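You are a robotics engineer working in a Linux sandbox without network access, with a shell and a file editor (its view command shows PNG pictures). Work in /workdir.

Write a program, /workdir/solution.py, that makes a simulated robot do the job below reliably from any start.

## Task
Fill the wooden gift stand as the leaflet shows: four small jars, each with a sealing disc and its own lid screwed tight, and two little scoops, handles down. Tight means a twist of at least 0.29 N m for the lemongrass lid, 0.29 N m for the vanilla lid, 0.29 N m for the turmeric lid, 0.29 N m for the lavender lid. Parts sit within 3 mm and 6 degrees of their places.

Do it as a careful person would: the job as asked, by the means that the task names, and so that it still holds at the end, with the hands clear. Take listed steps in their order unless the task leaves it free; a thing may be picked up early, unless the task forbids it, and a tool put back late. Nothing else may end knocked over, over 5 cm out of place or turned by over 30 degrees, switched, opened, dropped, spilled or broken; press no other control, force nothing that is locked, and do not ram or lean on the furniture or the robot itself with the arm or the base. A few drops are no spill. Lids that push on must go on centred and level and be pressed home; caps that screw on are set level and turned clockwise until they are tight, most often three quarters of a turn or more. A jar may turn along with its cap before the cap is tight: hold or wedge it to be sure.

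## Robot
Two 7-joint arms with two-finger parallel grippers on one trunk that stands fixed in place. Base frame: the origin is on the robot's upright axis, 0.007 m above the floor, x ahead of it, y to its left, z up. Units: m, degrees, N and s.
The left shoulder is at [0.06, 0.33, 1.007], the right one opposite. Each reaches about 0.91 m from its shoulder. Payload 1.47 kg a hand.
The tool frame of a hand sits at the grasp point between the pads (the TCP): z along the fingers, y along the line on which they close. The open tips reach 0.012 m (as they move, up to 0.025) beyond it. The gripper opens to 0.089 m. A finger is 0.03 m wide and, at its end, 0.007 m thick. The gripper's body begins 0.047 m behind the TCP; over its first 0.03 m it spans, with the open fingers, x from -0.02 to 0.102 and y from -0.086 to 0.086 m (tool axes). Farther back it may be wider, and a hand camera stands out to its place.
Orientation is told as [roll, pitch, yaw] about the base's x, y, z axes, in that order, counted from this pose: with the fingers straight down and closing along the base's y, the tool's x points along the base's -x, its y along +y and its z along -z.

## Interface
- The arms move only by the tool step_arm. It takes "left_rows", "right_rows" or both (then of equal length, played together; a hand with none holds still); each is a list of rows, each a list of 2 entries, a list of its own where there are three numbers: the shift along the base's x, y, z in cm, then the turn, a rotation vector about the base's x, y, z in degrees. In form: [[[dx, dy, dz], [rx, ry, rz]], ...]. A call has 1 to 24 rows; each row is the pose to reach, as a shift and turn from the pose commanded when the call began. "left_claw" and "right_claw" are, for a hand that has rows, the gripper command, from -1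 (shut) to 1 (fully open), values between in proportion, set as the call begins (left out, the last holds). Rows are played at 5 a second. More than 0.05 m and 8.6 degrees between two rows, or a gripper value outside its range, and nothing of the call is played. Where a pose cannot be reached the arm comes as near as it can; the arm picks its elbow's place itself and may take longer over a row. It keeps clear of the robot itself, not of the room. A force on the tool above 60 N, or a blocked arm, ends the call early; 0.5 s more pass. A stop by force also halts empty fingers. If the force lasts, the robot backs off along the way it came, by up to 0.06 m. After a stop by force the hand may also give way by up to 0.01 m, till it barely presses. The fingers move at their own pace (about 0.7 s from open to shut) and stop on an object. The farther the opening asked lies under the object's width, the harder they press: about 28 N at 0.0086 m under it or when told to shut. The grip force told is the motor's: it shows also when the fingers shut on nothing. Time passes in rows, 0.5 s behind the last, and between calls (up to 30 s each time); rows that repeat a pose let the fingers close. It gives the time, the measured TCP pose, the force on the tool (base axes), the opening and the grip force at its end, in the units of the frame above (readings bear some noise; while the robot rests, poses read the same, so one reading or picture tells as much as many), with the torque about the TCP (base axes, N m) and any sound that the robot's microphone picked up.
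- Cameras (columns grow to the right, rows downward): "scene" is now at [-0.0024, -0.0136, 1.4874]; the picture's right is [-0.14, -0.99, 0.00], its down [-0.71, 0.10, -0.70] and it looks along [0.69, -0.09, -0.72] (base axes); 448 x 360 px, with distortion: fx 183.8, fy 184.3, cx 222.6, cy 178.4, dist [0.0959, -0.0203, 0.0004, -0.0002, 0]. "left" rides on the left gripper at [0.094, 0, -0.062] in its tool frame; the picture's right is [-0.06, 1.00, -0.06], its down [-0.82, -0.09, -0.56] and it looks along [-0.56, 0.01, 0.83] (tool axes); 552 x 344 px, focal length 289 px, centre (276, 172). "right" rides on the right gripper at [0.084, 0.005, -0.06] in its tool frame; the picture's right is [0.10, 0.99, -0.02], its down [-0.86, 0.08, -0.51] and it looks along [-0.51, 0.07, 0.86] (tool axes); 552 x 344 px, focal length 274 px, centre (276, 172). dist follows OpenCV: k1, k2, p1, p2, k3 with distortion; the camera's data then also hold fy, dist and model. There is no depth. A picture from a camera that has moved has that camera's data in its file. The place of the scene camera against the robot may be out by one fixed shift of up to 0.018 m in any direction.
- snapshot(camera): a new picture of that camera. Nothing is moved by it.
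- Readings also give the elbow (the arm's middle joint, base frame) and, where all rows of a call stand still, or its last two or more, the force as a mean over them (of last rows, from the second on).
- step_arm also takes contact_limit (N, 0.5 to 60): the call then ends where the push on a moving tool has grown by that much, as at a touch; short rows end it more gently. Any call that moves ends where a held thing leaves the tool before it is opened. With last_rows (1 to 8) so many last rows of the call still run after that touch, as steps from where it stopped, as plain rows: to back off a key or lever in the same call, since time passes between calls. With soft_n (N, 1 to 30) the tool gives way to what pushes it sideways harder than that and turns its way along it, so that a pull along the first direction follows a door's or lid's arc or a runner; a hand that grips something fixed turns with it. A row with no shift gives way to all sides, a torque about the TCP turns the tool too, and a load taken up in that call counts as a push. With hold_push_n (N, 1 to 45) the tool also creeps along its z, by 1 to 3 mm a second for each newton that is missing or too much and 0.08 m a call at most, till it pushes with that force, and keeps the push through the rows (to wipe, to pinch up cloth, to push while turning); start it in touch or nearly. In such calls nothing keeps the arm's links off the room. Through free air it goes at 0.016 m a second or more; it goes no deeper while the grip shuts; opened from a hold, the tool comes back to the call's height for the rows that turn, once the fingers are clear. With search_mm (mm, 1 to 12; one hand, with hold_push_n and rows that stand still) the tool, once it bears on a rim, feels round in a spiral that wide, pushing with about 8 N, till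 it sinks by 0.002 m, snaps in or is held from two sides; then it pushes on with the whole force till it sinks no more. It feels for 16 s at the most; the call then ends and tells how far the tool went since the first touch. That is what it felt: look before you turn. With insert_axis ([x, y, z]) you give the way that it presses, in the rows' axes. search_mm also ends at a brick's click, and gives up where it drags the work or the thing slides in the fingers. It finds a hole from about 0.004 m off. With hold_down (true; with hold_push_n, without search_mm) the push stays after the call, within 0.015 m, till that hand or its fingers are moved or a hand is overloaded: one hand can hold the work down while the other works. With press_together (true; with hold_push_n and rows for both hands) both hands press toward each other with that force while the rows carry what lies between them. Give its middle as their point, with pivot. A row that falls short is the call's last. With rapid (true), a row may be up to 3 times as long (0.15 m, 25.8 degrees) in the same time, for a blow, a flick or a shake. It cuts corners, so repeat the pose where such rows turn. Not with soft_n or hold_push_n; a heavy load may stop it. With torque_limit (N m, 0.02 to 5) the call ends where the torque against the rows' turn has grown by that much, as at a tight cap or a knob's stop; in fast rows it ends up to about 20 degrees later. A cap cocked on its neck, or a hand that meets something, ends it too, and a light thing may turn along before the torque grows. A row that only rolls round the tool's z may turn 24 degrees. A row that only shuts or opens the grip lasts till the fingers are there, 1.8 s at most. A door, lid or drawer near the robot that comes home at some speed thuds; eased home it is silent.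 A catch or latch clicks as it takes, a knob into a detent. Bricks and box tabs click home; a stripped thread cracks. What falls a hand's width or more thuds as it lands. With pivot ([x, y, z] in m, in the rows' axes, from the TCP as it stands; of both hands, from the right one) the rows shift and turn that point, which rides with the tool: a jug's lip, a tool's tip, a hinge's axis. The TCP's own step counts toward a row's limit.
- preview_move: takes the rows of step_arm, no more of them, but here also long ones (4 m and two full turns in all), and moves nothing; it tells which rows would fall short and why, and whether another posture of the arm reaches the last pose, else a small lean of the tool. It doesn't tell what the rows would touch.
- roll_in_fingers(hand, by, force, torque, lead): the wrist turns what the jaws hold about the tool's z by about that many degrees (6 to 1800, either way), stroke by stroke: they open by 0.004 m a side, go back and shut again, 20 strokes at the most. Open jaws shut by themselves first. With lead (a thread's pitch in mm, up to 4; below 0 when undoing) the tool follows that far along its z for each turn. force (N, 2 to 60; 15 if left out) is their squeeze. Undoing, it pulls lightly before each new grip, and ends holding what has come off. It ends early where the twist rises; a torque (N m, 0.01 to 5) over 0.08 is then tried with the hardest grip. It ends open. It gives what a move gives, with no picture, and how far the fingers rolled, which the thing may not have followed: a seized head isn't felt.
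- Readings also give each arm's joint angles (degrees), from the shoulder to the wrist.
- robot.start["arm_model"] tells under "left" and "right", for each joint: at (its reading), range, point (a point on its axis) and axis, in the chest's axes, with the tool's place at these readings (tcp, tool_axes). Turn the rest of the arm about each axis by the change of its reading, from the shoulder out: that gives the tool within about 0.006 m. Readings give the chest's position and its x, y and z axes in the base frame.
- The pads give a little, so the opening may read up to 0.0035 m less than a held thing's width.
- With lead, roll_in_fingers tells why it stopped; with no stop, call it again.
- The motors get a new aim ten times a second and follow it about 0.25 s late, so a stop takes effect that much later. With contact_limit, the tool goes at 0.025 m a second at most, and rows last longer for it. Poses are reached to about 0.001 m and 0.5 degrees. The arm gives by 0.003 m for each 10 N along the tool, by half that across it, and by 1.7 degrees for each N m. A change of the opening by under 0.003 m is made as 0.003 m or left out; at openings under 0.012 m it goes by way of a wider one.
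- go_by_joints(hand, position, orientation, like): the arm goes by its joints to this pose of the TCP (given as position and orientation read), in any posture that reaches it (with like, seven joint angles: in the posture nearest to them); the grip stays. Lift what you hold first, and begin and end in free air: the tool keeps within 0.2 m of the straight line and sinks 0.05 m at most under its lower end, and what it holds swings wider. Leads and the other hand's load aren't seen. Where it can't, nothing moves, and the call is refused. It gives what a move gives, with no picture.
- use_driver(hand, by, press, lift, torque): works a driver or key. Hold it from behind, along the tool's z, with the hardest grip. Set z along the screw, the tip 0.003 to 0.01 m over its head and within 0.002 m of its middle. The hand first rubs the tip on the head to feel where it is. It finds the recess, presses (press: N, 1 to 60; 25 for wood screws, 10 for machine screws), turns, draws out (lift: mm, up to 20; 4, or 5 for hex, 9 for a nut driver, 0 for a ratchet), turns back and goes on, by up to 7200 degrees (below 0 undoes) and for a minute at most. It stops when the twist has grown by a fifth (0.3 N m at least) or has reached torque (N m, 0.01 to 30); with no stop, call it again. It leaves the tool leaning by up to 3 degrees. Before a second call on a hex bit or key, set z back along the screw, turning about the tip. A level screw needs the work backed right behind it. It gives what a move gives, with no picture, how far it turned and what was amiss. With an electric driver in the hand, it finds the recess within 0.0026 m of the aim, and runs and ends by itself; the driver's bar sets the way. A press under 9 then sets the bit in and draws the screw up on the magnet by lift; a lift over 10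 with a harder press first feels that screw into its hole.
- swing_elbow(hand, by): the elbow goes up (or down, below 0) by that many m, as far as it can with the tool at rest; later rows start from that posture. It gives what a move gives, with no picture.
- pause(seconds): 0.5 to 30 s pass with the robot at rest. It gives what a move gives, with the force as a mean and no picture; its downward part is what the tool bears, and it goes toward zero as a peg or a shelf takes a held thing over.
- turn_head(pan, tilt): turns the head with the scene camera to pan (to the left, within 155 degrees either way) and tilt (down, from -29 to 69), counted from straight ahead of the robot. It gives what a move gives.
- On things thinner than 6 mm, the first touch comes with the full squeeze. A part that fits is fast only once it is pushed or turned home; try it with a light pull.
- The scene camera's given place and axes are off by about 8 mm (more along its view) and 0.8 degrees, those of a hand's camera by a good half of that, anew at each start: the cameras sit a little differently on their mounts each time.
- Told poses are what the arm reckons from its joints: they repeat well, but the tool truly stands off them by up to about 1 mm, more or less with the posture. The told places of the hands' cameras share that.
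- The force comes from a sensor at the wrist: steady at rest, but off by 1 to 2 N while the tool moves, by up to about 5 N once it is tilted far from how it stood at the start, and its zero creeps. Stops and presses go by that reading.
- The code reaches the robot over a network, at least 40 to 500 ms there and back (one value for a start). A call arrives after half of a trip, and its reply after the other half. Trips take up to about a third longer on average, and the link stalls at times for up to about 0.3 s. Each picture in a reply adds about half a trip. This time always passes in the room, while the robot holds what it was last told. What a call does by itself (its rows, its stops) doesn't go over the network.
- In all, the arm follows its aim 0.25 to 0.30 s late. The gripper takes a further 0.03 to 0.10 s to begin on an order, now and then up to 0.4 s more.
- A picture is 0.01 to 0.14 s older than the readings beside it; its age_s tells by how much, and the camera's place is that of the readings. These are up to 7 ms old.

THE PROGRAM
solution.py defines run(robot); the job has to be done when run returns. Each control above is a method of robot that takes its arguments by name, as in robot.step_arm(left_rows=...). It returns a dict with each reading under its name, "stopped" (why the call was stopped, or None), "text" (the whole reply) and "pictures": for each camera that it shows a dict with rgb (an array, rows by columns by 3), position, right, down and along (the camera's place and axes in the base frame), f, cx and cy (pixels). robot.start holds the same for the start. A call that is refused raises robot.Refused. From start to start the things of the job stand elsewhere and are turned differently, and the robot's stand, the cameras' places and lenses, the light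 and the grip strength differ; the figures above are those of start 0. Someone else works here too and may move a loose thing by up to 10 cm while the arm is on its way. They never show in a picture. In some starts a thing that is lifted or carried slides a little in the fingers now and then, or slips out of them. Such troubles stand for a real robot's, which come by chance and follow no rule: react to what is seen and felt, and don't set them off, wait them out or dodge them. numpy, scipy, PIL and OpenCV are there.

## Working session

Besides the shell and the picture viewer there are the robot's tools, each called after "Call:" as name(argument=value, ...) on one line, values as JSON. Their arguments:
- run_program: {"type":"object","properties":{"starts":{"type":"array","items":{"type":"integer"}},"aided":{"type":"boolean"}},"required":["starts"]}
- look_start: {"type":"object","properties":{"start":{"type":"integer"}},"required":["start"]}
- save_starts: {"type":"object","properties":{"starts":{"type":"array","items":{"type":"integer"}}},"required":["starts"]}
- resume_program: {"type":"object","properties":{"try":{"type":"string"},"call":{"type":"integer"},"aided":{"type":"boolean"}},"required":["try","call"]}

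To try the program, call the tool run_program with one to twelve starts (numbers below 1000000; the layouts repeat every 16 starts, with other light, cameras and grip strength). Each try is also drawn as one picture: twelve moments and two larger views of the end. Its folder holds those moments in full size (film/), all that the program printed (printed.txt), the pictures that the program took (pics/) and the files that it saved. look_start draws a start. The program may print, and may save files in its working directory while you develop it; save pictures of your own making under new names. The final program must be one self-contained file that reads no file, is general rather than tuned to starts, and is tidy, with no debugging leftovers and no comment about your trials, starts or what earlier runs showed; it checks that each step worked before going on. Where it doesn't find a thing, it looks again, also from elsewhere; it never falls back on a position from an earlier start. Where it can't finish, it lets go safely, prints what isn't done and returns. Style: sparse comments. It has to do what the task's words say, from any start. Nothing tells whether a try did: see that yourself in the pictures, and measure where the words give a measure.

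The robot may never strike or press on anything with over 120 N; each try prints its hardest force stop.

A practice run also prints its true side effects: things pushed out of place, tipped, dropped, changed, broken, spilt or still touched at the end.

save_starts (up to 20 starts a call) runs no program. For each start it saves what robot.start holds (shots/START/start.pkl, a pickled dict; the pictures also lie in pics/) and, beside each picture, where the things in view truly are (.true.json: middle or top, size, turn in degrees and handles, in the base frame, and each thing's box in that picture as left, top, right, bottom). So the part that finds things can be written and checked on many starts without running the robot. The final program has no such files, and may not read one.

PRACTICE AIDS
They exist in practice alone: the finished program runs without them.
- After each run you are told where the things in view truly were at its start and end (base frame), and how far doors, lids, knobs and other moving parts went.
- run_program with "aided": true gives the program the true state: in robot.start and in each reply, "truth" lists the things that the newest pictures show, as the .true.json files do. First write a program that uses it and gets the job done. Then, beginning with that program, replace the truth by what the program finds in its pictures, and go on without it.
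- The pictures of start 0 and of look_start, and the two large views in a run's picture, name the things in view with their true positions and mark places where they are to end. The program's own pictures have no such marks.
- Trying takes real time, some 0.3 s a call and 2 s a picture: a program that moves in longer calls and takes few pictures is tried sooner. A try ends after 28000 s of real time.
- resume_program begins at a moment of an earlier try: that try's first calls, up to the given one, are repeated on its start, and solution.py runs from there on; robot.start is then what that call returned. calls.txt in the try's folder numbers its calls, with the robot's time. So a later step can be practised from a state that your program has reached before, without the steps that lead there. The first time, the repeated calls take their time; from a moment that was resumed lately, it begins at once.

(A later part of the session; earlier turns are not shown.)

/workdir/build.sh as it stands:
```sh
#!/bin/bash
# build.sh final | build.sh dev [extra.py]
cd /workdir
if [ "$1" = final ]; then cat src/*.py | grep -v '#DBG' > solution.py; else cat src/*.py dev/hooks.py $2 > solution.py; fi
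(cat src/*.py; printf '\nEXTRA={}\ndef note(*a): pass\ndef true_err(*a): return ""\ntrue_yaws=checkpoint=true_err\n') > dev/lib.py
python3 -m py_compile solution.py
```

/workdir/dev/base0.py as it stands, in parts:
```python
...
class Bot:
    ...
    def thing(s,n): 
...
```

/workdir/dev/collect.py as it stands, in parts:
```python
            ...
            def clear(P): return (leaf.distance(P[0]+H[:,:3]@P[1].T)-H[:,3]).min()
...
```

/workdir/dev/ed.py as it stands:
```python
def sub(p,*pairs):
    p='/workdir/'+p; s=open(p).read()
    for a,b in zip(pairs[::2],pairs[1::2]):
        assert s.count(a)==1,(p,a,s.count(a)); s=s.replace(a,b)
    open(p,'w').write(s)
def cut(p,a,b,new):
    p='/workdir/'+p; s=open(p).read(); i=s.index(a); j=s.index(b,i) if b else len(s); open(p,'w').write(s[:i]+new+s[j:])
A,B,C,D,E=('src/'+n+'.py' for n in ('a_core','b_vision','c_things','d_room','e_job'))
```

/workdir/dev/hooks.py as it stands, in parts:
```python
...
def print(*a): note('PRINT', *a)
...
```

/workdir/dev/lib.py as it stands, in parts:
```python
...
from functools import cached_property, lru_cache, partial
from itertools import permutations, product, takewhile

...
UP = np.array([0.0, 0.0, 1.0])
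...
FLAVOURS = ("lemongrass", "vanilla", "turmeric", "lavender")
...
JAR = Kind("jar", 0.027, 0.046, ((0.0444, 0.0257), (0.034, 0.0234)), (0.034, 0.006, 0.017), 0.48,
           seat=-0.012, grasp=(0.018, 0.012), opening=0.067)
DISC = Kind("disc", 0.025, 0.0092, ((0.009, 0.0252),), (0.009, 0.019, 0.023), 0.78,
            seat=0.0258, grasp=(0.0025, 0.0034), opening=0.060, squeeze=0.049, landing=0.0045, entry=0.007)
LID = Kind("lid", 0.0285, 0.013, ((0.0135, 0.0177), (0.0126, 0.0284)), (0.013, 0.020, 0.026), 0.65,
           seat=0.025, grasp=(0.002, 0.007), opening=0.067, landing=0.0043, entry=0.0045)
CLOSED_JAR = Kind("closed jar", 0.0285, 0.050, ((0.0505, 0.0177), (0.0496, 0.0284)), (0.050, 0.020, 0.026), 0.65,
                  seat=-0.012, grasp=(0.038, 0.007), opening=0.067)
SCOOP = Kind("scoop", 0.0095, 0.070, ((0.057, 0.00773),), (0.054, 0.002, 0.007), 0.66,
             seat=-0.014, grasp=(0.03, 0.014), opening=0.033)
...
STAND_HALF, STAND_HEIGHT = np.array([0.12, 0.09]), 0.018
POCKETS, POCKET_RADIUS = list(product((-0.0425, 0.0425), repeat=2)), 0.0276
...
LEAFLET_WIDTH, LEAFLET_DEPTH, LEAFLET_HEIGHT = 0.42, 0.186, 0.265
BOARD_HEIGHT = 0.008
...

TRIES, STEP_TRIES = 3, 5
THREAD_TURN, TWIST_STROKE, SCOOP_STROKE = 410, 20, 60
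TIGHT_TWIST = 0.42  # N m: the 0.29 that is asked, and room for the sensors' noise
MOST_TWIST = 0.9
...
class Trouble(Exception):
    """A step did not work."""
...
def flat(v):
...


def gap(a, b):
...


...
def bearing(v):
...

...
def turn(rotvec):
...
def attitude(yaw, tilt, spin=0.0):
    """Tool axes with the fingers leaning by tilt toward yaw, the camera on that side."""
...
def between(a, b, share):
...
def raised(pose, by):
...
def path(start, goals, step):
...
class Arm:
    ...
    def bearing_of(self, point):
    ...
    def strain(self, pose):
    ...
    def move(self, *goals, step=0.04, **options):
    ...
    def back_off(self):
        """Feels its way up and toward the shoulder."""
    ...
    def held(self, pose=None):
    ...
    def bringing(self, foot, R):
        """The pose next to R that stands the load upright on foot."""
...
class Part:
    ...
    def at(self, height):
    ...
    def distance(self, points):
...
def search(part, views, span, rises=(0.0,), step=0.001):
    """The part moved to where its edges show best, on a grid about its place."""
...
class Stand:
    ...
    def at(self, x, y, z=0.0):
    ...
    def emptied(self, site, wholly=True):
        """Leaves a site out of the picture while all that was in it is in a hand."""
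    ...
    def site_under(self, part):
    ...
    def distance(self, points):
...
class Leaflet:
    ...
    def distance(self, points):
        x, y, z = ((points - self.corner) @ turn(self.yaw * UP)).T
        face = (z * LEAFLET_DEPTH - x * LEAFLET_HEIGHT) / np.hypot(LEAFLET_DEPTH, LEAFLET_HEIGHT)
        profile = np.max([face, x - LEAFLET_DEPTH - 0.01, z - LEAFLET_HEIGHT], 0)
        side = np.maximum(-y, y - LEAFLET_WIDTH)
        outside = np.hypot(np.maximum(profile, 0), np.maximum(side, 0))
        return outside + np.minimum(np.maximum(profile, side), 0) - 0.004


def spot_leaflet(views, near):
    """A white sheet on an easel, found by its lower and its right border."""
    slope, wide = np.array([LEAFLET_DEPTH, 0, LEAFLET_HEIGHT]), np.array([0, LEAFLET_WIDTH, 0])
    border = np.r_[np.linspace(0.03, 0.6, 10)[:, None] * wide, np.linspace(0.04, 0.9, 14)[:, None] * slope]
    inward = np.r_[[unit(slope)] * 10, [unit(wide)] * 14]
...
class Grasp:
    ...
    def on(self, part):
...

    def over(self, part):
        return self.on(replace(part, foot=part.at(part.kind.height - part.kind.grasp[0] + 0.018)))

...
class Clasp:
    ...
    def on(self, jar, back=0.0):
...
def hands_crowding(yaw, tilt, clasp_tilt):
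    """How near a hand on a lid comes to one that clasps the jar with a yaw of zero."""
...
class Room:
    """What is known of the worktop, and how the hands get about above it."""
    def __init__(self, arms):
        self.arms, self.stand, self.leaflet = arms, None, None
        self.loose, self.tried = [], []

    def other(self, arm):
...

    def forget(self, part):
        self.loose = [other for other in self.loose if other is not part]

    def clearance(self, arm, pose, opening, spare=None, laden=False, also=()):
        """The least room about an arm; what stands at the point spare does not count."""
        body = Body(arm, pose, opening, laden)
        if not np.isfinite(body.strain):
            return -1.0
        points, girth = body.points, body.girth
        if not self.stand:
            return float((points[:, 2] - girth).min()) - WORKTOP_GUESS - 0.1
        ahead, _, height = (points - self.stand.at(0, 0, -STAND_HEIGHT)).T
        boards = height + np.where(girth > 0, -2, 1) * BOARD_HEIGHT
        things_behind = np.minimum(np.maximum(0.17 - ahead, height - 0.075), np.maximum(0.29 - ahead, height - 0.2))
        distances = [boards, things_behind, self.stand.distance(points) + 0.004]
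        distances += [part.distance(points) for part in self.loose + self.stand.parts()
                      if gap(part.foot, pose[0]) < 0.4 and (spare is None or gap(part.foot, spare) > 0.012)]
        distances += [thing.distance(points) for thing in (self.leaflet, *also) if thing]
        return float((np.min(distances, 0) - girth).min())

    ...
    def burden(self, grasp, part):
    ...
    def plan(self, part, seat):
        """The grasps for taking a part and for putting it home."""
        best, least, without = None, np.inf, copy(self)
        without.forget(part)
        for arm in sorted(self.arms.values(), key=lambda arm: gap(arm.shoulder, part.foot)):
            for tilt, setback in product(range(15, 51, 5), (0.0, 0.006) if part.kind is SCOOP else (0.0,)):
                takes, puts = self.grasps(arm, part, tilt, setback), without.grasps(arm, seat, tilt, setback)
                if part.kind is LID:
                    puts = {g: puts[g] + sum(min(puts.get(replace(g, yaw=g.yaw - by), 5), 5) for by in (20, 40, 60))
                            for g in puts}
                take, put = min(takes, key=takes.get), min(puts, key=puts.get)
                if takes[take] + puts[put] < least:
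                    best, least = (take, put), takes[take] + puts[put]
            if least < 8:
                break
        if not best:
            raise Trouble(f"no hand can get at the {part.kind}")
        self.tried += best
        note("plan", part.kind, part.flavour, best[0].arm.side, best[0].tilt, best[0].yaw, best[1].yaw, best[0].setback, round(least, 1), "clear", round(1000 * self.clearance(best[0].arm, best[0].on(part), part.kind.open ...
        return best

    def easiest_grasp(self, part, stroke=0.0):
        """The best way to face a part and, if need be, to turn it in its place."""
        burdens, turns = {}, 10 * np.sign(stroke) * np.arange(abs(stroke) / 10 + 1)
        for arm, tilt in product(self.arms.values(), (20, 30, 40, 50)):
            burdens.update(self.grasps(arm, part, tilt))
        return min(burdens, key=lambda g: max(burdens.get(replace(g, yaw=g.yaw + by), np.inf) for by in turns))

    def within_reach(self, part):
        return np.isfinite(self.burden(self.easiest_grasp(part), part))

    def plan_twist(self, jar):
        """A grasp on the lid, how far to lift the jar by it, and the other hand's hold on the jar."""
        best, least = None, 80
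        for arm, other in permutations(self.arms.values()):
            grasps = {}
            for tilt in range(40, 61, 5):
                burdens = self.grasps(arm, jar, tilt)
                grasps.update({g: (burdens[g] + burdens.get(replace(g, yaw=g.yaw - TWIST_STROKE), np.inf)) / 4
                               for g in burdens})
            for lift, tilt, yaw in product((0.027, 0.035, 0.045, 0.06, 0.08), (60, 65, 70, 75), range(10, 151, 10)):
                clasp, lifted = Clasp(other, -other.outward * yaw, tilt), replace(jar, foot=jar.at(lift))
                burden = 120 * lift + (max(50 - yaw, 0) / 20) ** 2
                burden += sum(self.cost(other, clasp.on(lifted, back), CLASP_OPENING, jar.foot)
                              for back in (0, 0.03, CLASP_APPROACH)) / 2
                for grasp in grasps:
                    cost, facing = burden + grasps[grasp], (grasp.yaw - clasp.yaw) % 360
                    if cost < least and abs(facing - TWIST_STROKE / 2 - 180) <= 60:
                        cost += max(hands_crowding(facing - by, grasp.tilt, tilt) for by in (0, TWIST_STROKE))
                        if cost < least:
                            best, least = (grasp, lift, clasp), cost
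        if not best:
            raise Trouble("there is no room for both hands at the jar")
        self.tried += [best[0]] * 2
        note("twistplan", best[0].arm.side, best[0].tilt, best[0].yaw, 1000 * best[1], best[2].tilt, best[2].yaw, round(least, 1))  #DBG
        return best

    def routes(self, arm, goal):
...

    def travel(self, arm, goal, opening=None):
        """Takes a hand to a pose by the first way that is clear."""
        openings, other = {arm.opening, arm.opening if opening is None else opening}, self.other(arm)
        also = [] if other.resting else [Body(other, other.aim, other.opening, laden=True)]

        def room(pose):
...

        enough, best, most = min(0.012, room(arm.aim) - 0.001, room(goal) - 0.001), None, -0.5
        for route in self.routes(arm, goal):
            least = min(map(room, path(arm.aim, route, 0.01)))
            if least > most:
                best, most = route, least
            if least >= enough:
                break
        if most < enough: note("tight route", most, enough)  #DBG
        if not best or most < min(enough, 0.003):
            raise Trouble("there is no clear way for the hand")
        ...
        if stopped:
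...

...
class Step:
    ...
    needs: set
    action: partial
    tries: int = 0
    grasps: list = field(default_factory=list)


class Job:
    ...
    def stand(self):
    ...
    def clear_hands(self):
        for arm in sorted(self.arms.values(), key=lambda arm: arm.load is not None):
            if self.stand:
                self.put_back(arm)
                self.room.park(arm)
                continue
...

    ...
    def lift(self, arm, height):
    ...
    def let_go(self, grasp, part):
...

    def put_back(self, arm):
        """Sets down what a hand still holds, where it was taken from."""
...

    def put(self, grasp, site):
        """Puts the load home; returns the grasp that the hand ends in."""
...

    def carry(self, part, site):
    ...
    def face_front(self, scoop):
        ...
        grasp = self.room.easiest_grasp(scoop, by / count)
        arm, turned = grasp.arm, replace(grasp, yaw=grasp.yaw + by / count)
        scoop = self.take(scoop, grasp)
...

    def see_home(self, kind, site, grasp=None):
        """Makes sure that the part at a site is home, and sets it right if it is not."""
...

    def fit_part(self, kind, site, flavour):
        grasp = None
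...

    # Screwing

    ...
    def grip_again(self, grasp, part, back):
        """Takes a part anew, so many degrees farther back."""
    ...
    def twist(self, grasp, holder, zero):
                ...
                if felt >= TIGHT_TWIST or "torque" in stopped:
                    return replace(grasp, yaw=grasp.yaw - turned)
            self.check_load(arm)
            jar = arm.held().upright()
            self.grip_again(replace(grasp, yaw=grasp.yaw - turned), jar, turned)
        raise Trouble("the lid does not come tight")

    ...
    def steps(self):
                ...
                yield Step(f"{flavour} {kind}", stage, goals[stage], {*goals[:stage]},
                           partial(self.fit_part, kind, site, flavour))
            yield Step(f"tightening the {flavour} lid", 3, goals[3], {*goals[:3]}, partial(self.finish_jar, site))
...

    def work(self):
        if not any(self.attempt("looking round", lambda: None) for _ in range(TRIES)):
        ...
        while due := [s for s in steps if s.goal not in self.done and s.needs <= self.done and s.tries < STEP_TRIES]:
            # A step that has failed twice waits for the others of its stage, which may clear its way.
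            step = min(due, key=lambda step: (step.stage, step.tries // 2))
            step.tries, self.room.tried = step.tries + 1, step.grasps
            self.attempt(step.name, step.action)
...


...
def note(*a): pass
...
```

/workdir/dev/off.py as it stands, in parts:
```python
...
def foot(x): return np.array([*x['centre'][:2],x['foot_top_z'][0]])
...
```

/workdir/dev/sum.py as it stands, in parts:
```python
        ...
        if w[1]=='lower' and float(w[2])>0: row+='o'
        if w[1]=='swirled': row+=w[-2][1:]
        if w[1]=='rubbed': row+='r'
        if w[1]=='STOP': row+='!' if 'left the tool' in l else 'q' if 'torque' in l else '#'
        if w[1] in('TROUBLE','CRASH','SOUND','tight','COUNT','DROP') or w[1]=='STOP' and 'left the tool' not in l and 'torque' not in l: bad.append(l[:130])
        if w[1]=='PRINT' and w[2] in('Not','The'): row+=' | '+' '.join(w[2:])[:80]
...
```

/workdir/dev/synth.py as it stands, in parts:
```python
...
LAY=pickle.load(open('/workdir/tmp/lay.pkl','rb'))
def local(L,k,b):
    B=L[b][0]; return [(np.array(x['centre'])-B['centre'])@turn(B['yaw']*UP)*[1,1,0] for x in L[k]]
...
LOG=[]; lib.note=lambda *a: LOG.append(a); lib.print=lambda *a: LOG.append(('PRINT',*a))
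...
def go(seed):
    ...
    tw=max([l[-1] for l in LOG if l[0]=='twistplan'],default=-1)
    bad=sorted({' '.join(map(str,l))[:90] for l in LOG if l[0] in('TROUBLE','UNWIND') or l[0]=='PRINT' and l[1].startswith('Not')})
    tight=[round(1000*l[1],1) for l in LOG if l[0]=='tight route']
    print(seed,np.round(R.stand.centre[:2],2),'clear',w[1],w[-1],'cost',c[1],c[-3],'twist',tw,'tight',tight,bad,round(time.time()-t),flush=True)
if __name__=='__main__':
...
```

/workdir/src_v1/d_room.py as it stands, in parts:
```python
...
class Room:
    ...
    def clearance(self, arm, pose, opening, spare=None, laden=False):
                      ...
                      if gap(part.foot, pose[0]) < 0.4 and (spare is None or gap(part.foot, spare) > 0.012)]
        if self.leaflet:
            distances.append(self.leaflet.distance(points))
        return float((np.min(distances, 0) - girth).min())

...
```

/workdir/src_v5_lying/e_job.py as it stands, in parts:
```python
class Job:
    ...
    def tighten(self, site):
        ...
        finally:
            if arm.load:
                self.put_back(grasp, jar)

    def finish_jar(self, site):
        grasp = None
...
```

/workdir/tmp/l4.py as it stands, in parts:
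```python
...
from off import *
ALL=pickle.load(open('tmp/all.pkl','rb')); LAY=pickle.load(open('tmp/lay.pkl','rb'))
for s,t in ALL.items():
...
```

View /workdir/tmp/p1.png

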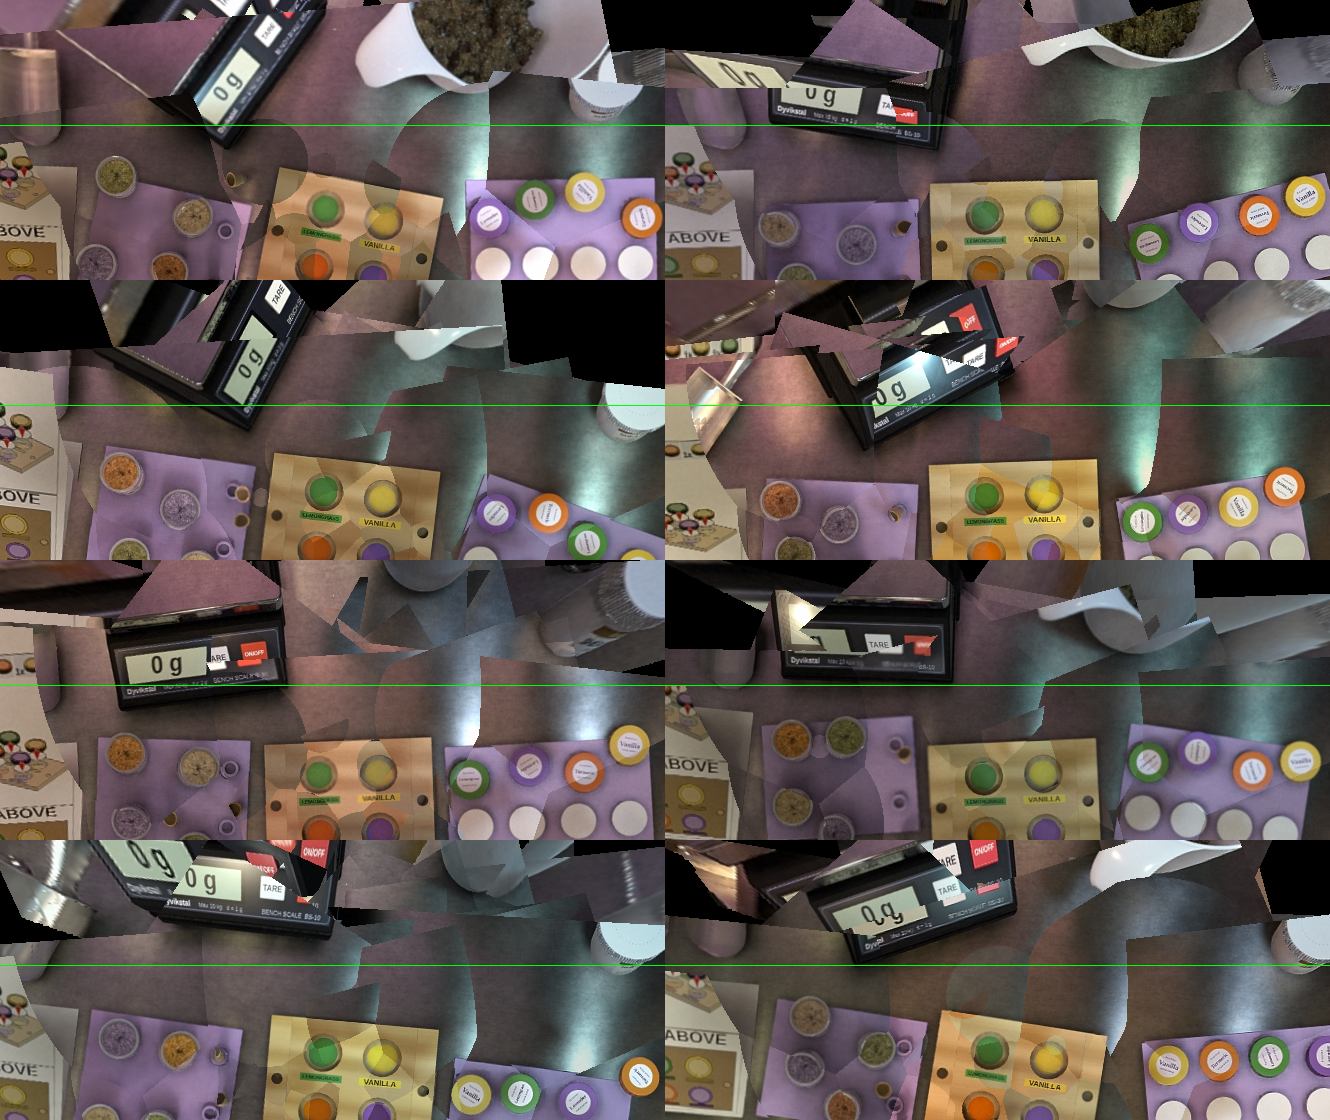

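```bash
cd /workdir && cat > tmp/l5.py <<'EOF'
import sys; sys.path.insert(0,'dev')
from off import *
LAY=pickle.load(open('tmp/lay.pkl','rb')); out=[]
for s,L in LAY.items():
    P=np.array([flat(L[k][0]['centre']) for k in ('stand','jb','lb','leaf')])
    yaw=(L['leaf'][0]['yaw']+90)*.5+.5*(bearing(P[3]+P[1]*.5-P[2]-P[0]*.5)-90)
    T=turn(yaw*UP); o=P.mean(0)-T@[0,.14,0]
    N={k:[((flat(x['centre'])-o)@T,x['yaw']-yaw) for x in v] for k,v in L.items()}; N['frame']=(o,yaw); out.append(N)
    f=lambda k:' '.join(str(np.round(1000*p[:2]).astype(int).tolist()).replace(' ','') for p,_ in N[k])
    print(s,np.round(o[:2],2),round(yaw),'S',f('stand'),round(N['stand'][0][1]),'jb',f('jb'),'lb',f('lb'),round(N['lb'][0][1]),'lf',f('leaf'),round(N['leaf'][0][1]),'J',f('jar'),'s',f('scoop'))
pickle.dump(out,open('tmp/nom.pkl','wb'))
EOF
python3 tmp/l5.py
```

```text
0 [ 0.56 -0.08] -1 S [-5,-2] -100 jb [-14,264] lb [14,-309] -88 lf [5,607] -91 J [81,331] [28,224] [-48,255] [-42,357] s [-71,191] [85,159]
1 [ 0.58 -0.03] 1 S [3,12] -90 jb [-17,259] lb [-7,-310] -77 lf [20,599] -89 J [-44,325] [31,346] [-92,261] [6,238] s [-77,196] [27,178]
2 [ 0.57 -0.16] -7 S [12,-1] -90 jb [0,256] lb [-6,-307] -103 lf [-6,612] -90 J [-74,305] [-76,209] [44,328] [5,245] s [0,151] [33,154]
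3 [0.65 0.07] -3 S [-3,1] -84 jb [-8,272] lb [3,-309] -83 lf [8,596] -90 J [49,265] [-66,244] [77,337] [-36,328] s [24,166] [96,184]
4 [0.66 0.1 ] 3 S [16,-1] -91 jb [7,252] lb [-15,-286] -83 lf [-8,595] -90 J [-14,317] [-65,233] [66,328] [28,250] s [-99,150] [41,165]
5 [ 0.63 -0.04] 2 S [-6,-2] -90 jb [14,254] lb [-7,-292] -89 lf [-1,600] -89 J [-64,222] [53,217] [74,312] [-22,311] s [-7,159] [-20,251]
6 [0.64 0.08] 1 S [13,-8] -83 jb [3,250] lb [-17,-284] -84 lf [0,602] -89 J [-41,333] [65,249] [-47,235] [38,327] s [-63,164] [-47,149]
7 [ 0.62 -0.16] -5 S [-16,-3] -82 jb [0,252] lb [23,-288] -94 lf [-7,599] -91 J [56,250] [-49,314] [45,320] [-79,249] s [-97,151] [37,159]
8 [0.54 0.07] 1 S [5,-5] -87 jb [19,252] lb [-16,-283] -90 lf [-8,596] -89 J [59,319] [-49,233] [31,236] [-14,323] s [-33,152] [-103,181]
9 [0.53 0.03] 2 S [-19,2] -89 jb [5,255] lb [-7,-289] -90 lf [21,593] -88 J [-20,228] [-29,323] [47,247] [62,312] s [-66,164] [57,154]
10 [ 0.65 -0.13] -6 S [17,-14] -89 jb [1,262] lb [-11,-289] -91 lf [-6,600] -90 J [-74,254] [-75,334] [39,237] [47,318] s [-23,163] [38,178]
11 [ 0.61 -0.1 ] -5 S [-13,12] -94 jb [-9,261] lb [14,-319] -80 lf [8,606] -90 J [19,215] [58,308] [-68,255] [-15,313] s [-87,172] [-34,202]
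12 [0.69 0.06] -1 S [0,-2] -91 jb [-9,258] lb [4,-305] -98 lf [5,610] -90 J [46,228] [-116,340] [39,313] [-76,243] s [-66,184] [-17,280]
13 [ 0.54 -0.08] 1 S [-10,3] -94 jb [7,262] lb [17,-304] -95 lf [-14,599] -91 J [-35,238] [43,250] [-42,335] [57,325] s [-36,181] [45,200]
14 [0.63 0.03] 3 S [-19,-1] -95 jb [-7,257] lb [23,-289] -88 lf [3,594] -91 J [-38,239] [21,327] [-90,336] [73,231] s [-50,175] [14,180]
15 [ 0.58 -0.1 ] 1 S [-3,-4] -90 jb [-13,259] lb [3,-298] -78 lf [13,604] -90 J [-71,321] [-60,213] [10,258] [33,344] s [-23,157] [45,158]
```

```bash
cd /workdir && cat > tmp/e1.py <<'EOF'
import sys; sys.path.insert(0,'dev')
from ed import *
sub(A,'from itertools import permutations','from itertools import chain, permutations')
sub(D,'range(15, 51, 5), (0.0, 0.006)','range(15, 61, 5), (0.0, 0.006)',
'''    def travel(self, arm, goal, opening=None):''','''    def detours(self, arm, goal):
        """Ways by two random poses, for when no plain route is clear."""
        chance = np.random.default_rng(0)
        for spread in np.linspace(0.02, 0.08, 1500):
            ends = [raised(pose, chance.uniform(0, spread)) for pose in (arm.aim, goal)]
            way = []
            for share in np.sort(chance.beta(0.5, 0.5, 2)):
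                p, R = between(*ends, share)
                easy = attitude(arm.bearing_of(p) + chance.normal(0, 40), chance.uniform(15, 55))
                way.append((p + spread * chance.normal([-0.5, 0, 0.5]), between((p, R), (p, easy), chance.random())[1]))
            yield [ends[0], *way, ends[1], goal]

    def travel(self, arm, goal, opening=None):''',
'''        for route in self.routes(arm, goal):
            least = min(map(room, path(arm.aim, route, 0.01)))
            if least > most:
                best, most = route, least
            if least >= enough:
                break
''','''        for route in chain(self.routes(arm, goal), takewhile(lambda _: most < 0.007, self.detours(arm, goal))):
            poses = path(arm.aim, route, 0.01)
            if all(room(pose) > most for pose in poses[::8] + poses):
                best, most = route, min(map(room, poses))
            if most >= enough:
                break
        if best and len(best) == 5: note("DETOUR", most, enough)  #DBG
''')
cut('dev/synth.py','def local(','START=','''NOM=pickle.load(open('/workdir/tmp/nom.pkl','rb'))
def layout(seed):
    r=np.random.default_rng(seed); U=r.uniform; o=np.array([U(.51,.70),U(-.17,.12),.9]); yaw=U(-8,6); T=turn(yaw*UP)
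    S=Stand(o+T@[U(-.02,.02),U(-.014,.014),.018],yaw+U(-100,-80)); S.sites=dict(zip(FLAVOURS,[POCKETS[i] for i in (1,3,0,2)]))
    pick=lambda: NOM[r.integers(16)]; jit=lambda a: flat(U(-a,a,2))
    leaf=Leaflet(o+T@[-.093+r.normal(0,.006),.39+r.normal(0,.004),0],yaw+r.normal(0,.7))
    def ok(ps,lim): return all(gap(a.foot,b.foot)>lim[frozenset((a.kind,b.kind))] for a,b in permutations(ps,2))
    F=frozenset; lim={F([JAR]):.065,F([JAR,SCOOP]):.046,F([SCOOP]):.021,F([DISC]):.063,F([DISC,LID]):.063,F([LID]):.066}
    def cells(N):
        p=sorted([q for q,_ in N['jar']],key=lambda q:q[1]); return sorted(p[:2],key=lambda q:q[0])+sorted(p[2:],key=lambda q:q[0])
    while True:
        A=[Part(JAR,o+T@(cells(pick())[i]+jit(.008))+.008*UP,flavour=f) for i,f in zip(r.permutation(4),FLAVOURS)]
        for _ in range(2):
            q=pick()['scoop'][r.integers(2)][0]+jit(.015); A.append(Part(SCOOP,o+T@q+.008*UP*(abs(q[0])<.085 and q[1]>.15),yaw=U(0,360)))
        if ok(A,lim) and min(S.distance(p.foot) for p in A)>.028 and min(leaf.distance(p.foot) for p in A)>.028: break
    while True:
        N=pick(); c=N['lb'][0][0]; G=turn(U(-4,4)*UP); c2=c+jit(.01)+.008*UP; at=lambda q:o+T@(c2+G@(q-c))
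        B=[Part(DISC,at(q)) for q,_ in N['disc']]+[Part(LID,at(q+jit(.008)),flavour=FLAVOURS[i]) for (q,_),i in zip(N['lid'],r.permutation(4))]
        if ok(B,lim) and min(S.distance(p.foot) for p in B)>.046: break
    return S,A+B,leaf
''')
sub('dev/synth.py',"l[0] in('TROUBLE','UNWIND')","l[0] in('TROUBLE','UNWIND')","'tight',tight,bad,","'tight',tight,bad,'detours',sum(l[0]=='DETOUR' for l in LOG),")
EOF
python3 tmp/e1.py && ./build.sh dev && cat > dev/sysum.py <<'EOF'
import sys,re
n=0
for l in sys.stdin:
    n+=1; m=re.search(r'clear (\S+) (\S+) cost (\S+) (\S+) twist (\S+) tight (.*)',l)
    if not m or float(m[2])<4 or float(m[4])>20 or float(m[5])>22 or not m[6].startswith('[] [] detours 0'): print(l[:260].rstrip().replace('TROUBLE ',''))
print(n)
EOF
(python3 dev/synth.py 0 50 > tmp/sy0.log 2>&1 & python3 dev/synth.py 50 100 > tmp/sy1.log 2>&1; wait); cat tmp/sy[01].log | python3 dev/sysum.py
```

```text
Still running in the background as job /tmp/bash_jobs.1000/6c8ea08f21e6 (pid 12138).
```

```bash
sleep 570; cat /workdir/tmp/sy[01].log | wc -l
```

```text
75
```

```bash
cat /tmp/bash_jobs.1000/6c8ea08f21e6/stdout
```

```text
17 [ 0.67 -0.13] clear jar 3.6 cost jar 17.3 twist 11.6 tight [] [] detours 1 52
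46 [ 0.69 -0.14] clear scoop 6.3 cost scoop 7.7 twist 13.7 tight [9.7, 7.6] [] detours 1 39
55 [0.66 0.08] clear jar 2.2 cost jar 47.1 twist 11.1 tight [] [] detours 0 48
64 [ 0.68 -0.01] clear disc 8.6 cost lid 2.8 twist 11.5 tight [] [] detours 1 46
71 [ 0.56 -0.03] clear jar 9.3 cost jar 4.2 twist 9.4 tight [9.3, 7.9] [] detours 0 57
74 [ 0.69 -0.02] clear jar 1.5 cost jar 39.2 twist 12.0 tight [] [] detours 0 43
80 [ 0.65 -0.16] clear jar 6.7 cost jar 7.8 twist 12.6 tight [11.3] ['tightening the lemongrass lid there is no clear way for the hand'] detours 0 43
92 [ 0.62 -0.16] clear jar 1.1 cost jar 49.3 twist 10.2 tight [] [] detours 0 51
93 [ 0.69 -0.01] clear jar 3.9 cost jar 20.0 twist 12.6 tight [] [] detours 0 45
94 [0.54 0.05] clear jar 5.3 cost jar 7.2 twist 6.0 tight [] ['PRINT Not done: vanilla jar, vanilla disc, vanilla lid, tightening the vanilla lid.', 'vanilla jar no hand can get at the jar'] detours 0 47
98 [0.68 0.07] clear disc 9.2 cost disc 2.2 twist 9.2 tight [] ['PRINT Not done: lemongrass jar, lemongrass disc, lemongrass lid, tightening the lemongrass', 'lemongrass jar no hand can get at the jar'] detours 0 42
100
```

```bash
cd /workdir/dev && python3 sydraw.py 55,74,92,94,98,17,93 && python3 sywhy.py 94:van 98:lem && cat > ../tmp/s2.py <<'EOF'
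import sys; sys.path.insert(0,'/workdir/dev')
from synth import *
import traceback
old=Room.travel
def tr(s,arm,goal,opening=None):
    try: old(s,arm,goal,opening)
    except Trouble:
        print('  FAIL',arm.side,[f.name for f in traceback.extract_stack()[-4:-1]],arm.strain(arm.aim),arm.strain(goal),arm.aim[0],goal[0]); raise
Room.travel=tr
for s in sys.argv[1:]:
    go(int(s))
    for l in LOG:
        if l[0]=='plan' and l[1] is JAR and l[-3]>8: print('  ',*l)
EOF
python3 ../tmp/s2.py 55 74 > ../tmp/o1 & python3 /workdir/tmp/s2.py 92 80; wait; cat /workdir/tmp/o1
```

```text
== 94:van [0.573 0.407] rel stand [0.035 0.353] rel leaf [ 0.12  -0.042]
  left 8 (45, 70, [-2, 5, 3], 0.0) (45, 130, [-3, -3, -1000], 0.2) (50, 130, [-3, -3, -1000], 0.2) (55, 130, [-3, -3, -1000], 0.1)
  right 55 (0, -180, [-1000, -1000, -1000], inf) (0, -170, [-1000, -1000, -1000], inf) (0, -160, [-1000, -1000, -1000], inf) (0, -150, [-1000, -1000, -1000], inf)
== 98:lem [0.814 0.407] rel stand [0.135 0.34 ] rel leaf [ 0.178 -0.051]
  left 6 (40, 30, [-1, 0, 42], 0.1) (45, 30, [-1, 3, 44], 0.4) (35, 30, [-2, -2, 34], 0.0) (50, 30, [-2, 3, 31], 0.7)
  right 44 (0, -180, [-1000, -1000, -1000], inf) (0, -170, [-1000, -1000, -1000], inf) (0, -160, [-1000, -1000, -1000], inf) (0, -150, [-1000, -1000, -1000], inf)
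92 [ 0.62 -0.16] clear jar 1.1 cost jar 49.3 twist 10.2 tight [] [] detours 0 46
   plan jar lemongrass right 50 60 -20 0.0 49.3 clear 1.1
  FAIL left ['attempt', 'finish_jar', 'tighten'] inf 1.0241143810762041 [ 0.7041 -0.1275  1.0501] [ 0.7041 -0.1275  0.9971]
  FAIL left ['look_round', 'clear_hands', 'put_back'] inf 0.0 [ 0.7041 -0.1275  1.0501] [ 0.7032 -0.1279  1.0201]
80 [ 0.65 -0.16] clear jar 6.7 cost jar 7.8 twist 12.6 tight [11.3] ['TROUBLE tightening the lemongrass lid there is no clear way for the hand'] detours 0 44
55 [0.66 0.08] clear jar 2.2 cost jar 47.1 twist 11.1 tight [] [] detours 0 45
   plan jar lavender left 50 50 10 0.0 47.1 clear 2.2
74 [ 0.69 -0.02] clear jar 1.5 cost jar 39.2 twist 12.0 tight [] [] detours 0 42
   plan jar vanilla left 50 90 0 0.0 39.2 clear 1.5
```

View /workdir/tmp/p1.png

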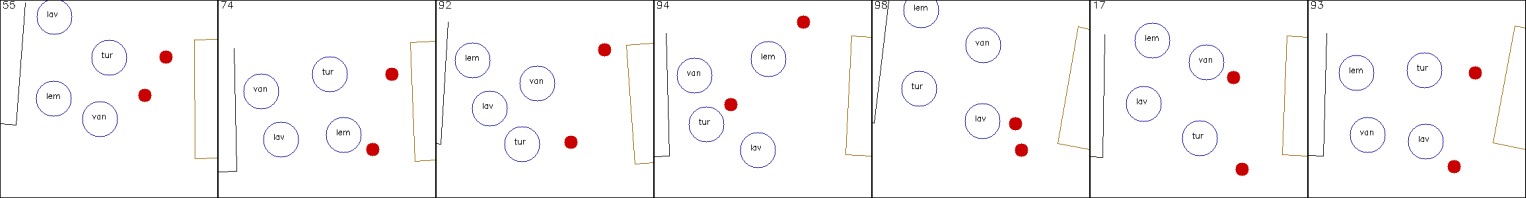

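```bash
cd /workdir && cat > tmp/e1.py <<'EOF'
import sys; sys.path.insert(0,'dev')
from ed import *
sub(A,'''TRIES, STEP_TRIES = 3, 5
''','''TRIES, STEP_TRIES = 3, 5
EASY, HEMMED_IN = 8, 20  # burdens of a grasp
''')
sub(D,'''        self.loose, self.tried = [], []
''','''        self.loose, self.vacated, self.tried = [], [], []
''',
'''        self.loose = [other for other in self.loose if other is not part]
''','''        self.loose = [other for other in self.loose if other is not part]
        if part.lean < 4 and part.foot[2] < self.stand.table + 1.5 * BOARD_HEIGHT and self.stand.distance(part.foot) > 0.03:
            self.vacated = [*self.vacated, part.foot]
''',
'''        ahead, _, height = (points - self.stand.at(0, 0, -STAND_HEIGHT)).T
        boards = height + np.where(girth > 0, -2, 1) * BOARD_HEIGHT
        things_behind = np.minimum(np.maximum(0.17 - ahead, height - 0.075), np.maximum(0.29 - ahead, height - 0.2))
        distances = [boards, things_behind, self.stand.distance(points) + 0.004]
''','''        boards = points[:, 2] - self.stand.table + np.where(girth > 0, -2, 1) * BOARD_HEIGHT
        distances = [boards, self.stand.distance(points) + 0.004] + [body.distance(points) for body in also]
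''',
'''        distances += [thing.distance(points) for thing in (self.leaflet, *also) if thing]
''','''        if self.leaflet:
            distances += [self.leaflet.distance(points), self.leaflet.back_row_distance(points)]
''',
'if least < 8:','if least < EASY:',
'''    def within_reach(self, part):
        return np.isfinite(self.burden(self.easiest_grasp(part), part))
''','''    def awkwardness(self, part):
        return max(self.burden(self.easiest_grasp(part), part), EASY)
''',
'product(self.arms.values(), (20, 30, 40, 50))','product(self.arms.values(), (20, 30, 40, 50, 55))',
'''                        cost += max(hands_crowding(facing - by, grasp.tilt, tilt) for by in (0, TWIST_STROKE))
''','''                        cost += max(hands_crowding(facing - by, grasp.tilt, tilt)
                                    + arm.strain(grasp.turned(-by).on(lifted)) / 2 for by in (0, TWIST_STROKE))
''',
'''    def over(self, part):''','''    def turned(self, by):
        return replace(self, yaw=self.yaw + by)

    def over(self, part):''',
'puts.get(replace(g, yaw=g.yaw - by), 5)','puts.get(g.turned(-by), 5)',
'burdens.get(replace(g, yaw=g.yaw + by), np.inf)','burdens.get(g.turned(by), np.inf)',
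'burdens.get(replace(g, yaw=g.yaw - TWIST_STROKE), np.inf)) / 4\n                               for g in burdens})','burdens.get(g.turned(-TWIST_STROKE), np.inf)) / 4 for g in burdens})',
''' for by in (20, 40, 60))
                            for g in puts}''',''' for by in (20, 40, 60)) for g in puts}''')
sub(C,'''        return outside + np.minimum(np.maximum(profile, side), 0) - 0.004
''','''        return outside + np.minimum(np.maximum(profile, side), 0) - 0.004

    def back_row_distance(self, points):
        """The scale, bowls and bottles stand behind the line of the easel's back."""
        x, _, z = ((points - self.corner) @ turn(self.yaw * UP) - [LEAFLET_DEPTH, 0, 0]).T
        return np.minimum(np.maximum(0.07 - x, z - 0.075), np.maximum(0.19 - x, z - 0.2))
''')
sub(E,'replace(grasp, yaw=grasp.yaw + by / count)','grasp.turned(by / count)',
'return replace(grasp, yaw=grasp.yaw - turned)','return grasp.turned(-turned)',
'self.grip_again(replace(grasp, yaw=grasp.yaw - turned), jar, turned)','self.grip_again(grasp.turned(-turned), jar, turned)',
'''    action: partial
''','''    action: partial
    flavour: str = ""
''',
'''partial(self.fit_part, kind, site, flavour))''','''partial(self.fit_part, kind, site, flavour), flavour)''',
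'''            # A step that has failed twice waits for the others of its stage, which may clear its way.
            step = min(due, key=lambda step: (step.stage, step.tries // 2))
''','''            step = self.next_step(due)
''',
'''    def work(self):''','''    def next_step(self, due):
        """Within a stage, what is awkward or has failed twice waits for the others, which may clear its way."""
        def rank(step):
            parts = self.supply(step.goal[0], step.flavour)
            return step.tries // 2, min(map(self.room.awkwardness, parts), default=EASY)

        self.room.tried, stage = [], min(step.stage for step in due)
        return min((step for step in due if step.stage == stage), key=rank)

    def work(self):''')
cut(E,'    def fit_part(','    # Screwing','''    def supply(self, kind, flavour):
        parts = [part for part in self.room.loose if part.kind is kind and part.flavour in (flavour, "")]
        return sorted(parts, key=lambda part: gap(part.foot, self.stand.centre))

    def make_room(self, part):
        """Sets the neighbour that hinders most down on a place that has come free."""
        def ease(other):
            room = copy(self.room)
            room.forget(other)
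            return min(room.awkwardness(part), 100) + self.room.awkwardness(other) + gap(other.foot, part.foot)

        others = {other: ease(other) for other in self.room.loose if 0 < gap(other.foot, part.foot) < 0.13}
        places = [place for place in self.room.vacated if all(gap(place, p.foot) > 0.062 for p in self.room.loose)]
        if not places or min(others.values(), default=np.inf) > self.room.awkwardness(part) + 2:
            return
        other = min(others, key=others.get)
        moved = replace(other, foot=min(places, key=lambda place: abs(gap(place, part.foot) - 0.2)), axis=UP)
        note("ASIDE", other.kind, np.round(moved.foot - other.foot, 3))  #DBG
        take, put = self.room.plan(other, moved)
        self.take(other, take)
        self.room.forget(other)
        self.lift(take.arm, 0.025)
        take.arm.source = put, moved
        self.put_back(take.arm)
        self.room.loose.append(moved)

    def fit_part(self, kind, site, flavour):
        grasp = None
        if (kind, site) not in self.stand.filled:
            part = min(self.supply(kind, flavour), key=self.room.awkwardness, default=None)
            if not part:
                raise Trouble("it is nowhere to be seen")
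            if self.room.awkwardness(part) > HEMMED_IN:
                self.make_room(part)
            grasp = self.carry(part, site)
        self.see_home(kind, site, grasp)

''')
sub('dev/synth.py',"l[0] in('TROUBLE','UNWIND')","l[0] in('TROUBLE','UNWIND','ASIDE')")
EOF
python3 tmp/e1.py && ./build.sh dev && (python3 dev/synth.py 55,74,92,17 > tmp/sy0.log 2>&1 & python3 dev/synth.py 94,98,80,93 > tmp/sy1.log 2>&1; wait); cat tmp/sy[01].log
```

```text
55 [0.66 0.08] clear jar 6.6 cost jar 14.6 twist 11.1 tight [] [] detours 0 83
74 [ 0.69 -0.02] clear jar 8.7 cost jar 27.6 twist 12.0 tight [] [] detours 0 76
92 [ 0.62 -0.16] clear jar 9.4 cost jar 9.7 twist 10.2 tight [] [] detours 0 82
17 [ 0.67 -0.13] clear jar 3.6 cost jar 17.3 twist 11.8 tight [] [] detours 1 78
94 [0.54 0.05] clear jar 5.3 cost jar 25.6 twist 9.0 tight [] ['ASIDE scoop [-0.069 -0.041  0.   ]'] detours 0 97
98 [0.68 0.07] clear disc 8.4 cost jar 6.5 twist 11.6 tight [] [] detours 0 81
80 [ 0.65 -0.16] clear jar 6.7 cost jar 7.8 twist 13.1 tight [] [] detours 0 77
93 [ 0.69 -0.01] clear jar 3.9 cost jar 22.5 twist 13.2 tight [] [] detours 0 72
```

```bash
cd /workdir && cat > tmp/e1.py <<'EOF'
import sys; sys.path.insert(0,'dev')
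from ed import *
cut(E,'    def make_room(','    def fit_part(','''    def make_room(self, part):
        """Sets a neighbour that hems a part in down on a place that has come free."""
        other, place = self.room.hindrance(part), self.room.free_place(part)
        if not other or place is None:
            return
        moved = replace(other, foot=place, axis=UP)
        note("ASIDE", other.kind, np.round(moved.foot - other.foot, 3))  #DBG
        take, put = self.room.plan(other, moved)
        self.take(other, take)
        self.room.forget(other)
        self.lift(take.arm, 0.025)
        self.set_down(put, moved)
        self.room.loose.append(moved)

''')
cut(E,'    def put_back(','    def put(self','''    def set_down(self, grasp, part):
        """Stands a hand's load where the part is meant to be."""
        arm = grasp.arm
        above = arm.bringing(part.foot + 0.05 * UP, attitude(grasp.yaw, grasp.tilt))
        try:
            with self.stand.emptied(self.stand.site_under(part), part.kind is CLOSED_JAR):
                self.room.travel(arm, above)
        except Trouble:
            arm.back_off()
            raise
        arm.move(raised(above, -0.065), step=0.002, contact_limit=3)
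        self.let_go(grasp, arm.held())

''')
sub(E,'''            if self.stand:
                self.put_back(arm)
''','''            if arm.load:
                self.set_down(*arm.source)
            if self.stand:
''',
'''            if self.room.awkwardness(part) > HEMMED_IN:
                self.make_room(part)
''','''            self.make_room(part)
''')
cut(E,'    def next_step(','    def work(','''    def next_step(self, due):
        """Within a stage, what is awkward or has failed twice waits for the others, which may clear its way."""
        stage, awkwardness = min(step.stage for step in due), lru_cache(maxsize=None)(self.room.awkwardness)

        def rank(step):
            return step.tries // 2, min(map(awkwardness, self.supply(step.goal[0], step.flavour)), default=EASY)

        self.room.tried = []
        return min((step for step in due if step.stage == stage), key=rank)

''')
sub(D,'''    def plan_twist(self, jar):''','''    def hindrance(self, part):
        """The neighbour that is most worth moving when a part is hemmed in."""
        burden = self.awkwardness(part)
        if burden < HEMMED_IN:
            return None
        efforts = {other: min(self.without(other).awkwardness(part), 100) + self.awkwardness(other) - EASY / 2
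                   for other in self.loose if 0 < gap(other.foot, part.foot) < 0.13}
        return min((other for other in efforts if efforts[other] < burden), key=efforts.get, default=None)

    def free_place(self, part):
        """A place that has come free, well away from a part."""
        places = [place for place in self.vacated if all(gap(place, other.foot) > 0.062 for other in self.loose)]
        return min(places, key=lambda place: abs(gap(place, part.foot) - 0.2), default=None)

    def plan_twist(self, jar):''',
'''        best, least, without = None, np.inf, copy(self)
        without.forget(part)
''','''        best, least, without = None, np.inf, self.without(part)
''')
cut(D,'    def forget(','    def clearance(','''    def without(self, part):
        room = copy(self)
        room.loose = [other for other in self.loose if other is not part]
        return room

    def forget(self, part):
        self.loose = self.without(part).loose
        on_worktop = part.foot[2] < self.stand.table + 1.5 * BOARD_HEIGHT and self.stand.distance(part.foot) > 0.03
        if on_worktop and part.lean < 4 and part.kind is not SCOOP:
            self.vacated.append(part.foot)

''')
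EOF
python3 tmp/e1.py && cat > dev/force.py <<'EOF'

def dev_run(robot):
    burden, hind = Room.burden, Room.hindrance
    Room.burden = lambda s, g, p: burden(s, g, p) + (7 if g.tilt < 55 and p.kind is not CLOSED_JAR else -2)
    want = {JAR: [SCOOP, JAR], DISC: [LID, DISC]}

    def hindrance(s, part):
        for kind in want.get(part.kind, []):
            near = sorted((p for p in s.loose if p.kind is kind and p is not part), key=lambda p: gap(p.foot, part.foot))
            place = s.free_place(part)
            if near and place is not None and gap(place, part.foot) < 0.3:
                want[part.kind].remove(kind)
                return near[0]
        return hind(s, part)
    Room.hindrance = hindrance
    Job(robot).work()
EOF
./build.sh dev dev/force.py && python3 dev/synth.py 94, 2>&1 | head -1; sed -i "s/w\[1\]=='swirled': row+=w\[-2\]\[1:\]/w[1]=='swirled' and len(w)>3: row+=w[-2][1:]/; s/'COUNT','DROP')/'COUNT','DROP','ASIDE','DETOUR')/; s/if w\[1\]=='rubbed': row+='r'/if w[1] in('rubbed','face'): row+=w[1][0]/" dev/sum.py
```

```text
94 [0.54 0.05] clear jar 5.3 cost jar 25.6 twist 9.0 tight [] ['ASIDE scoop [-0.069 -0.041  0.   ]'] detours 0 77
```

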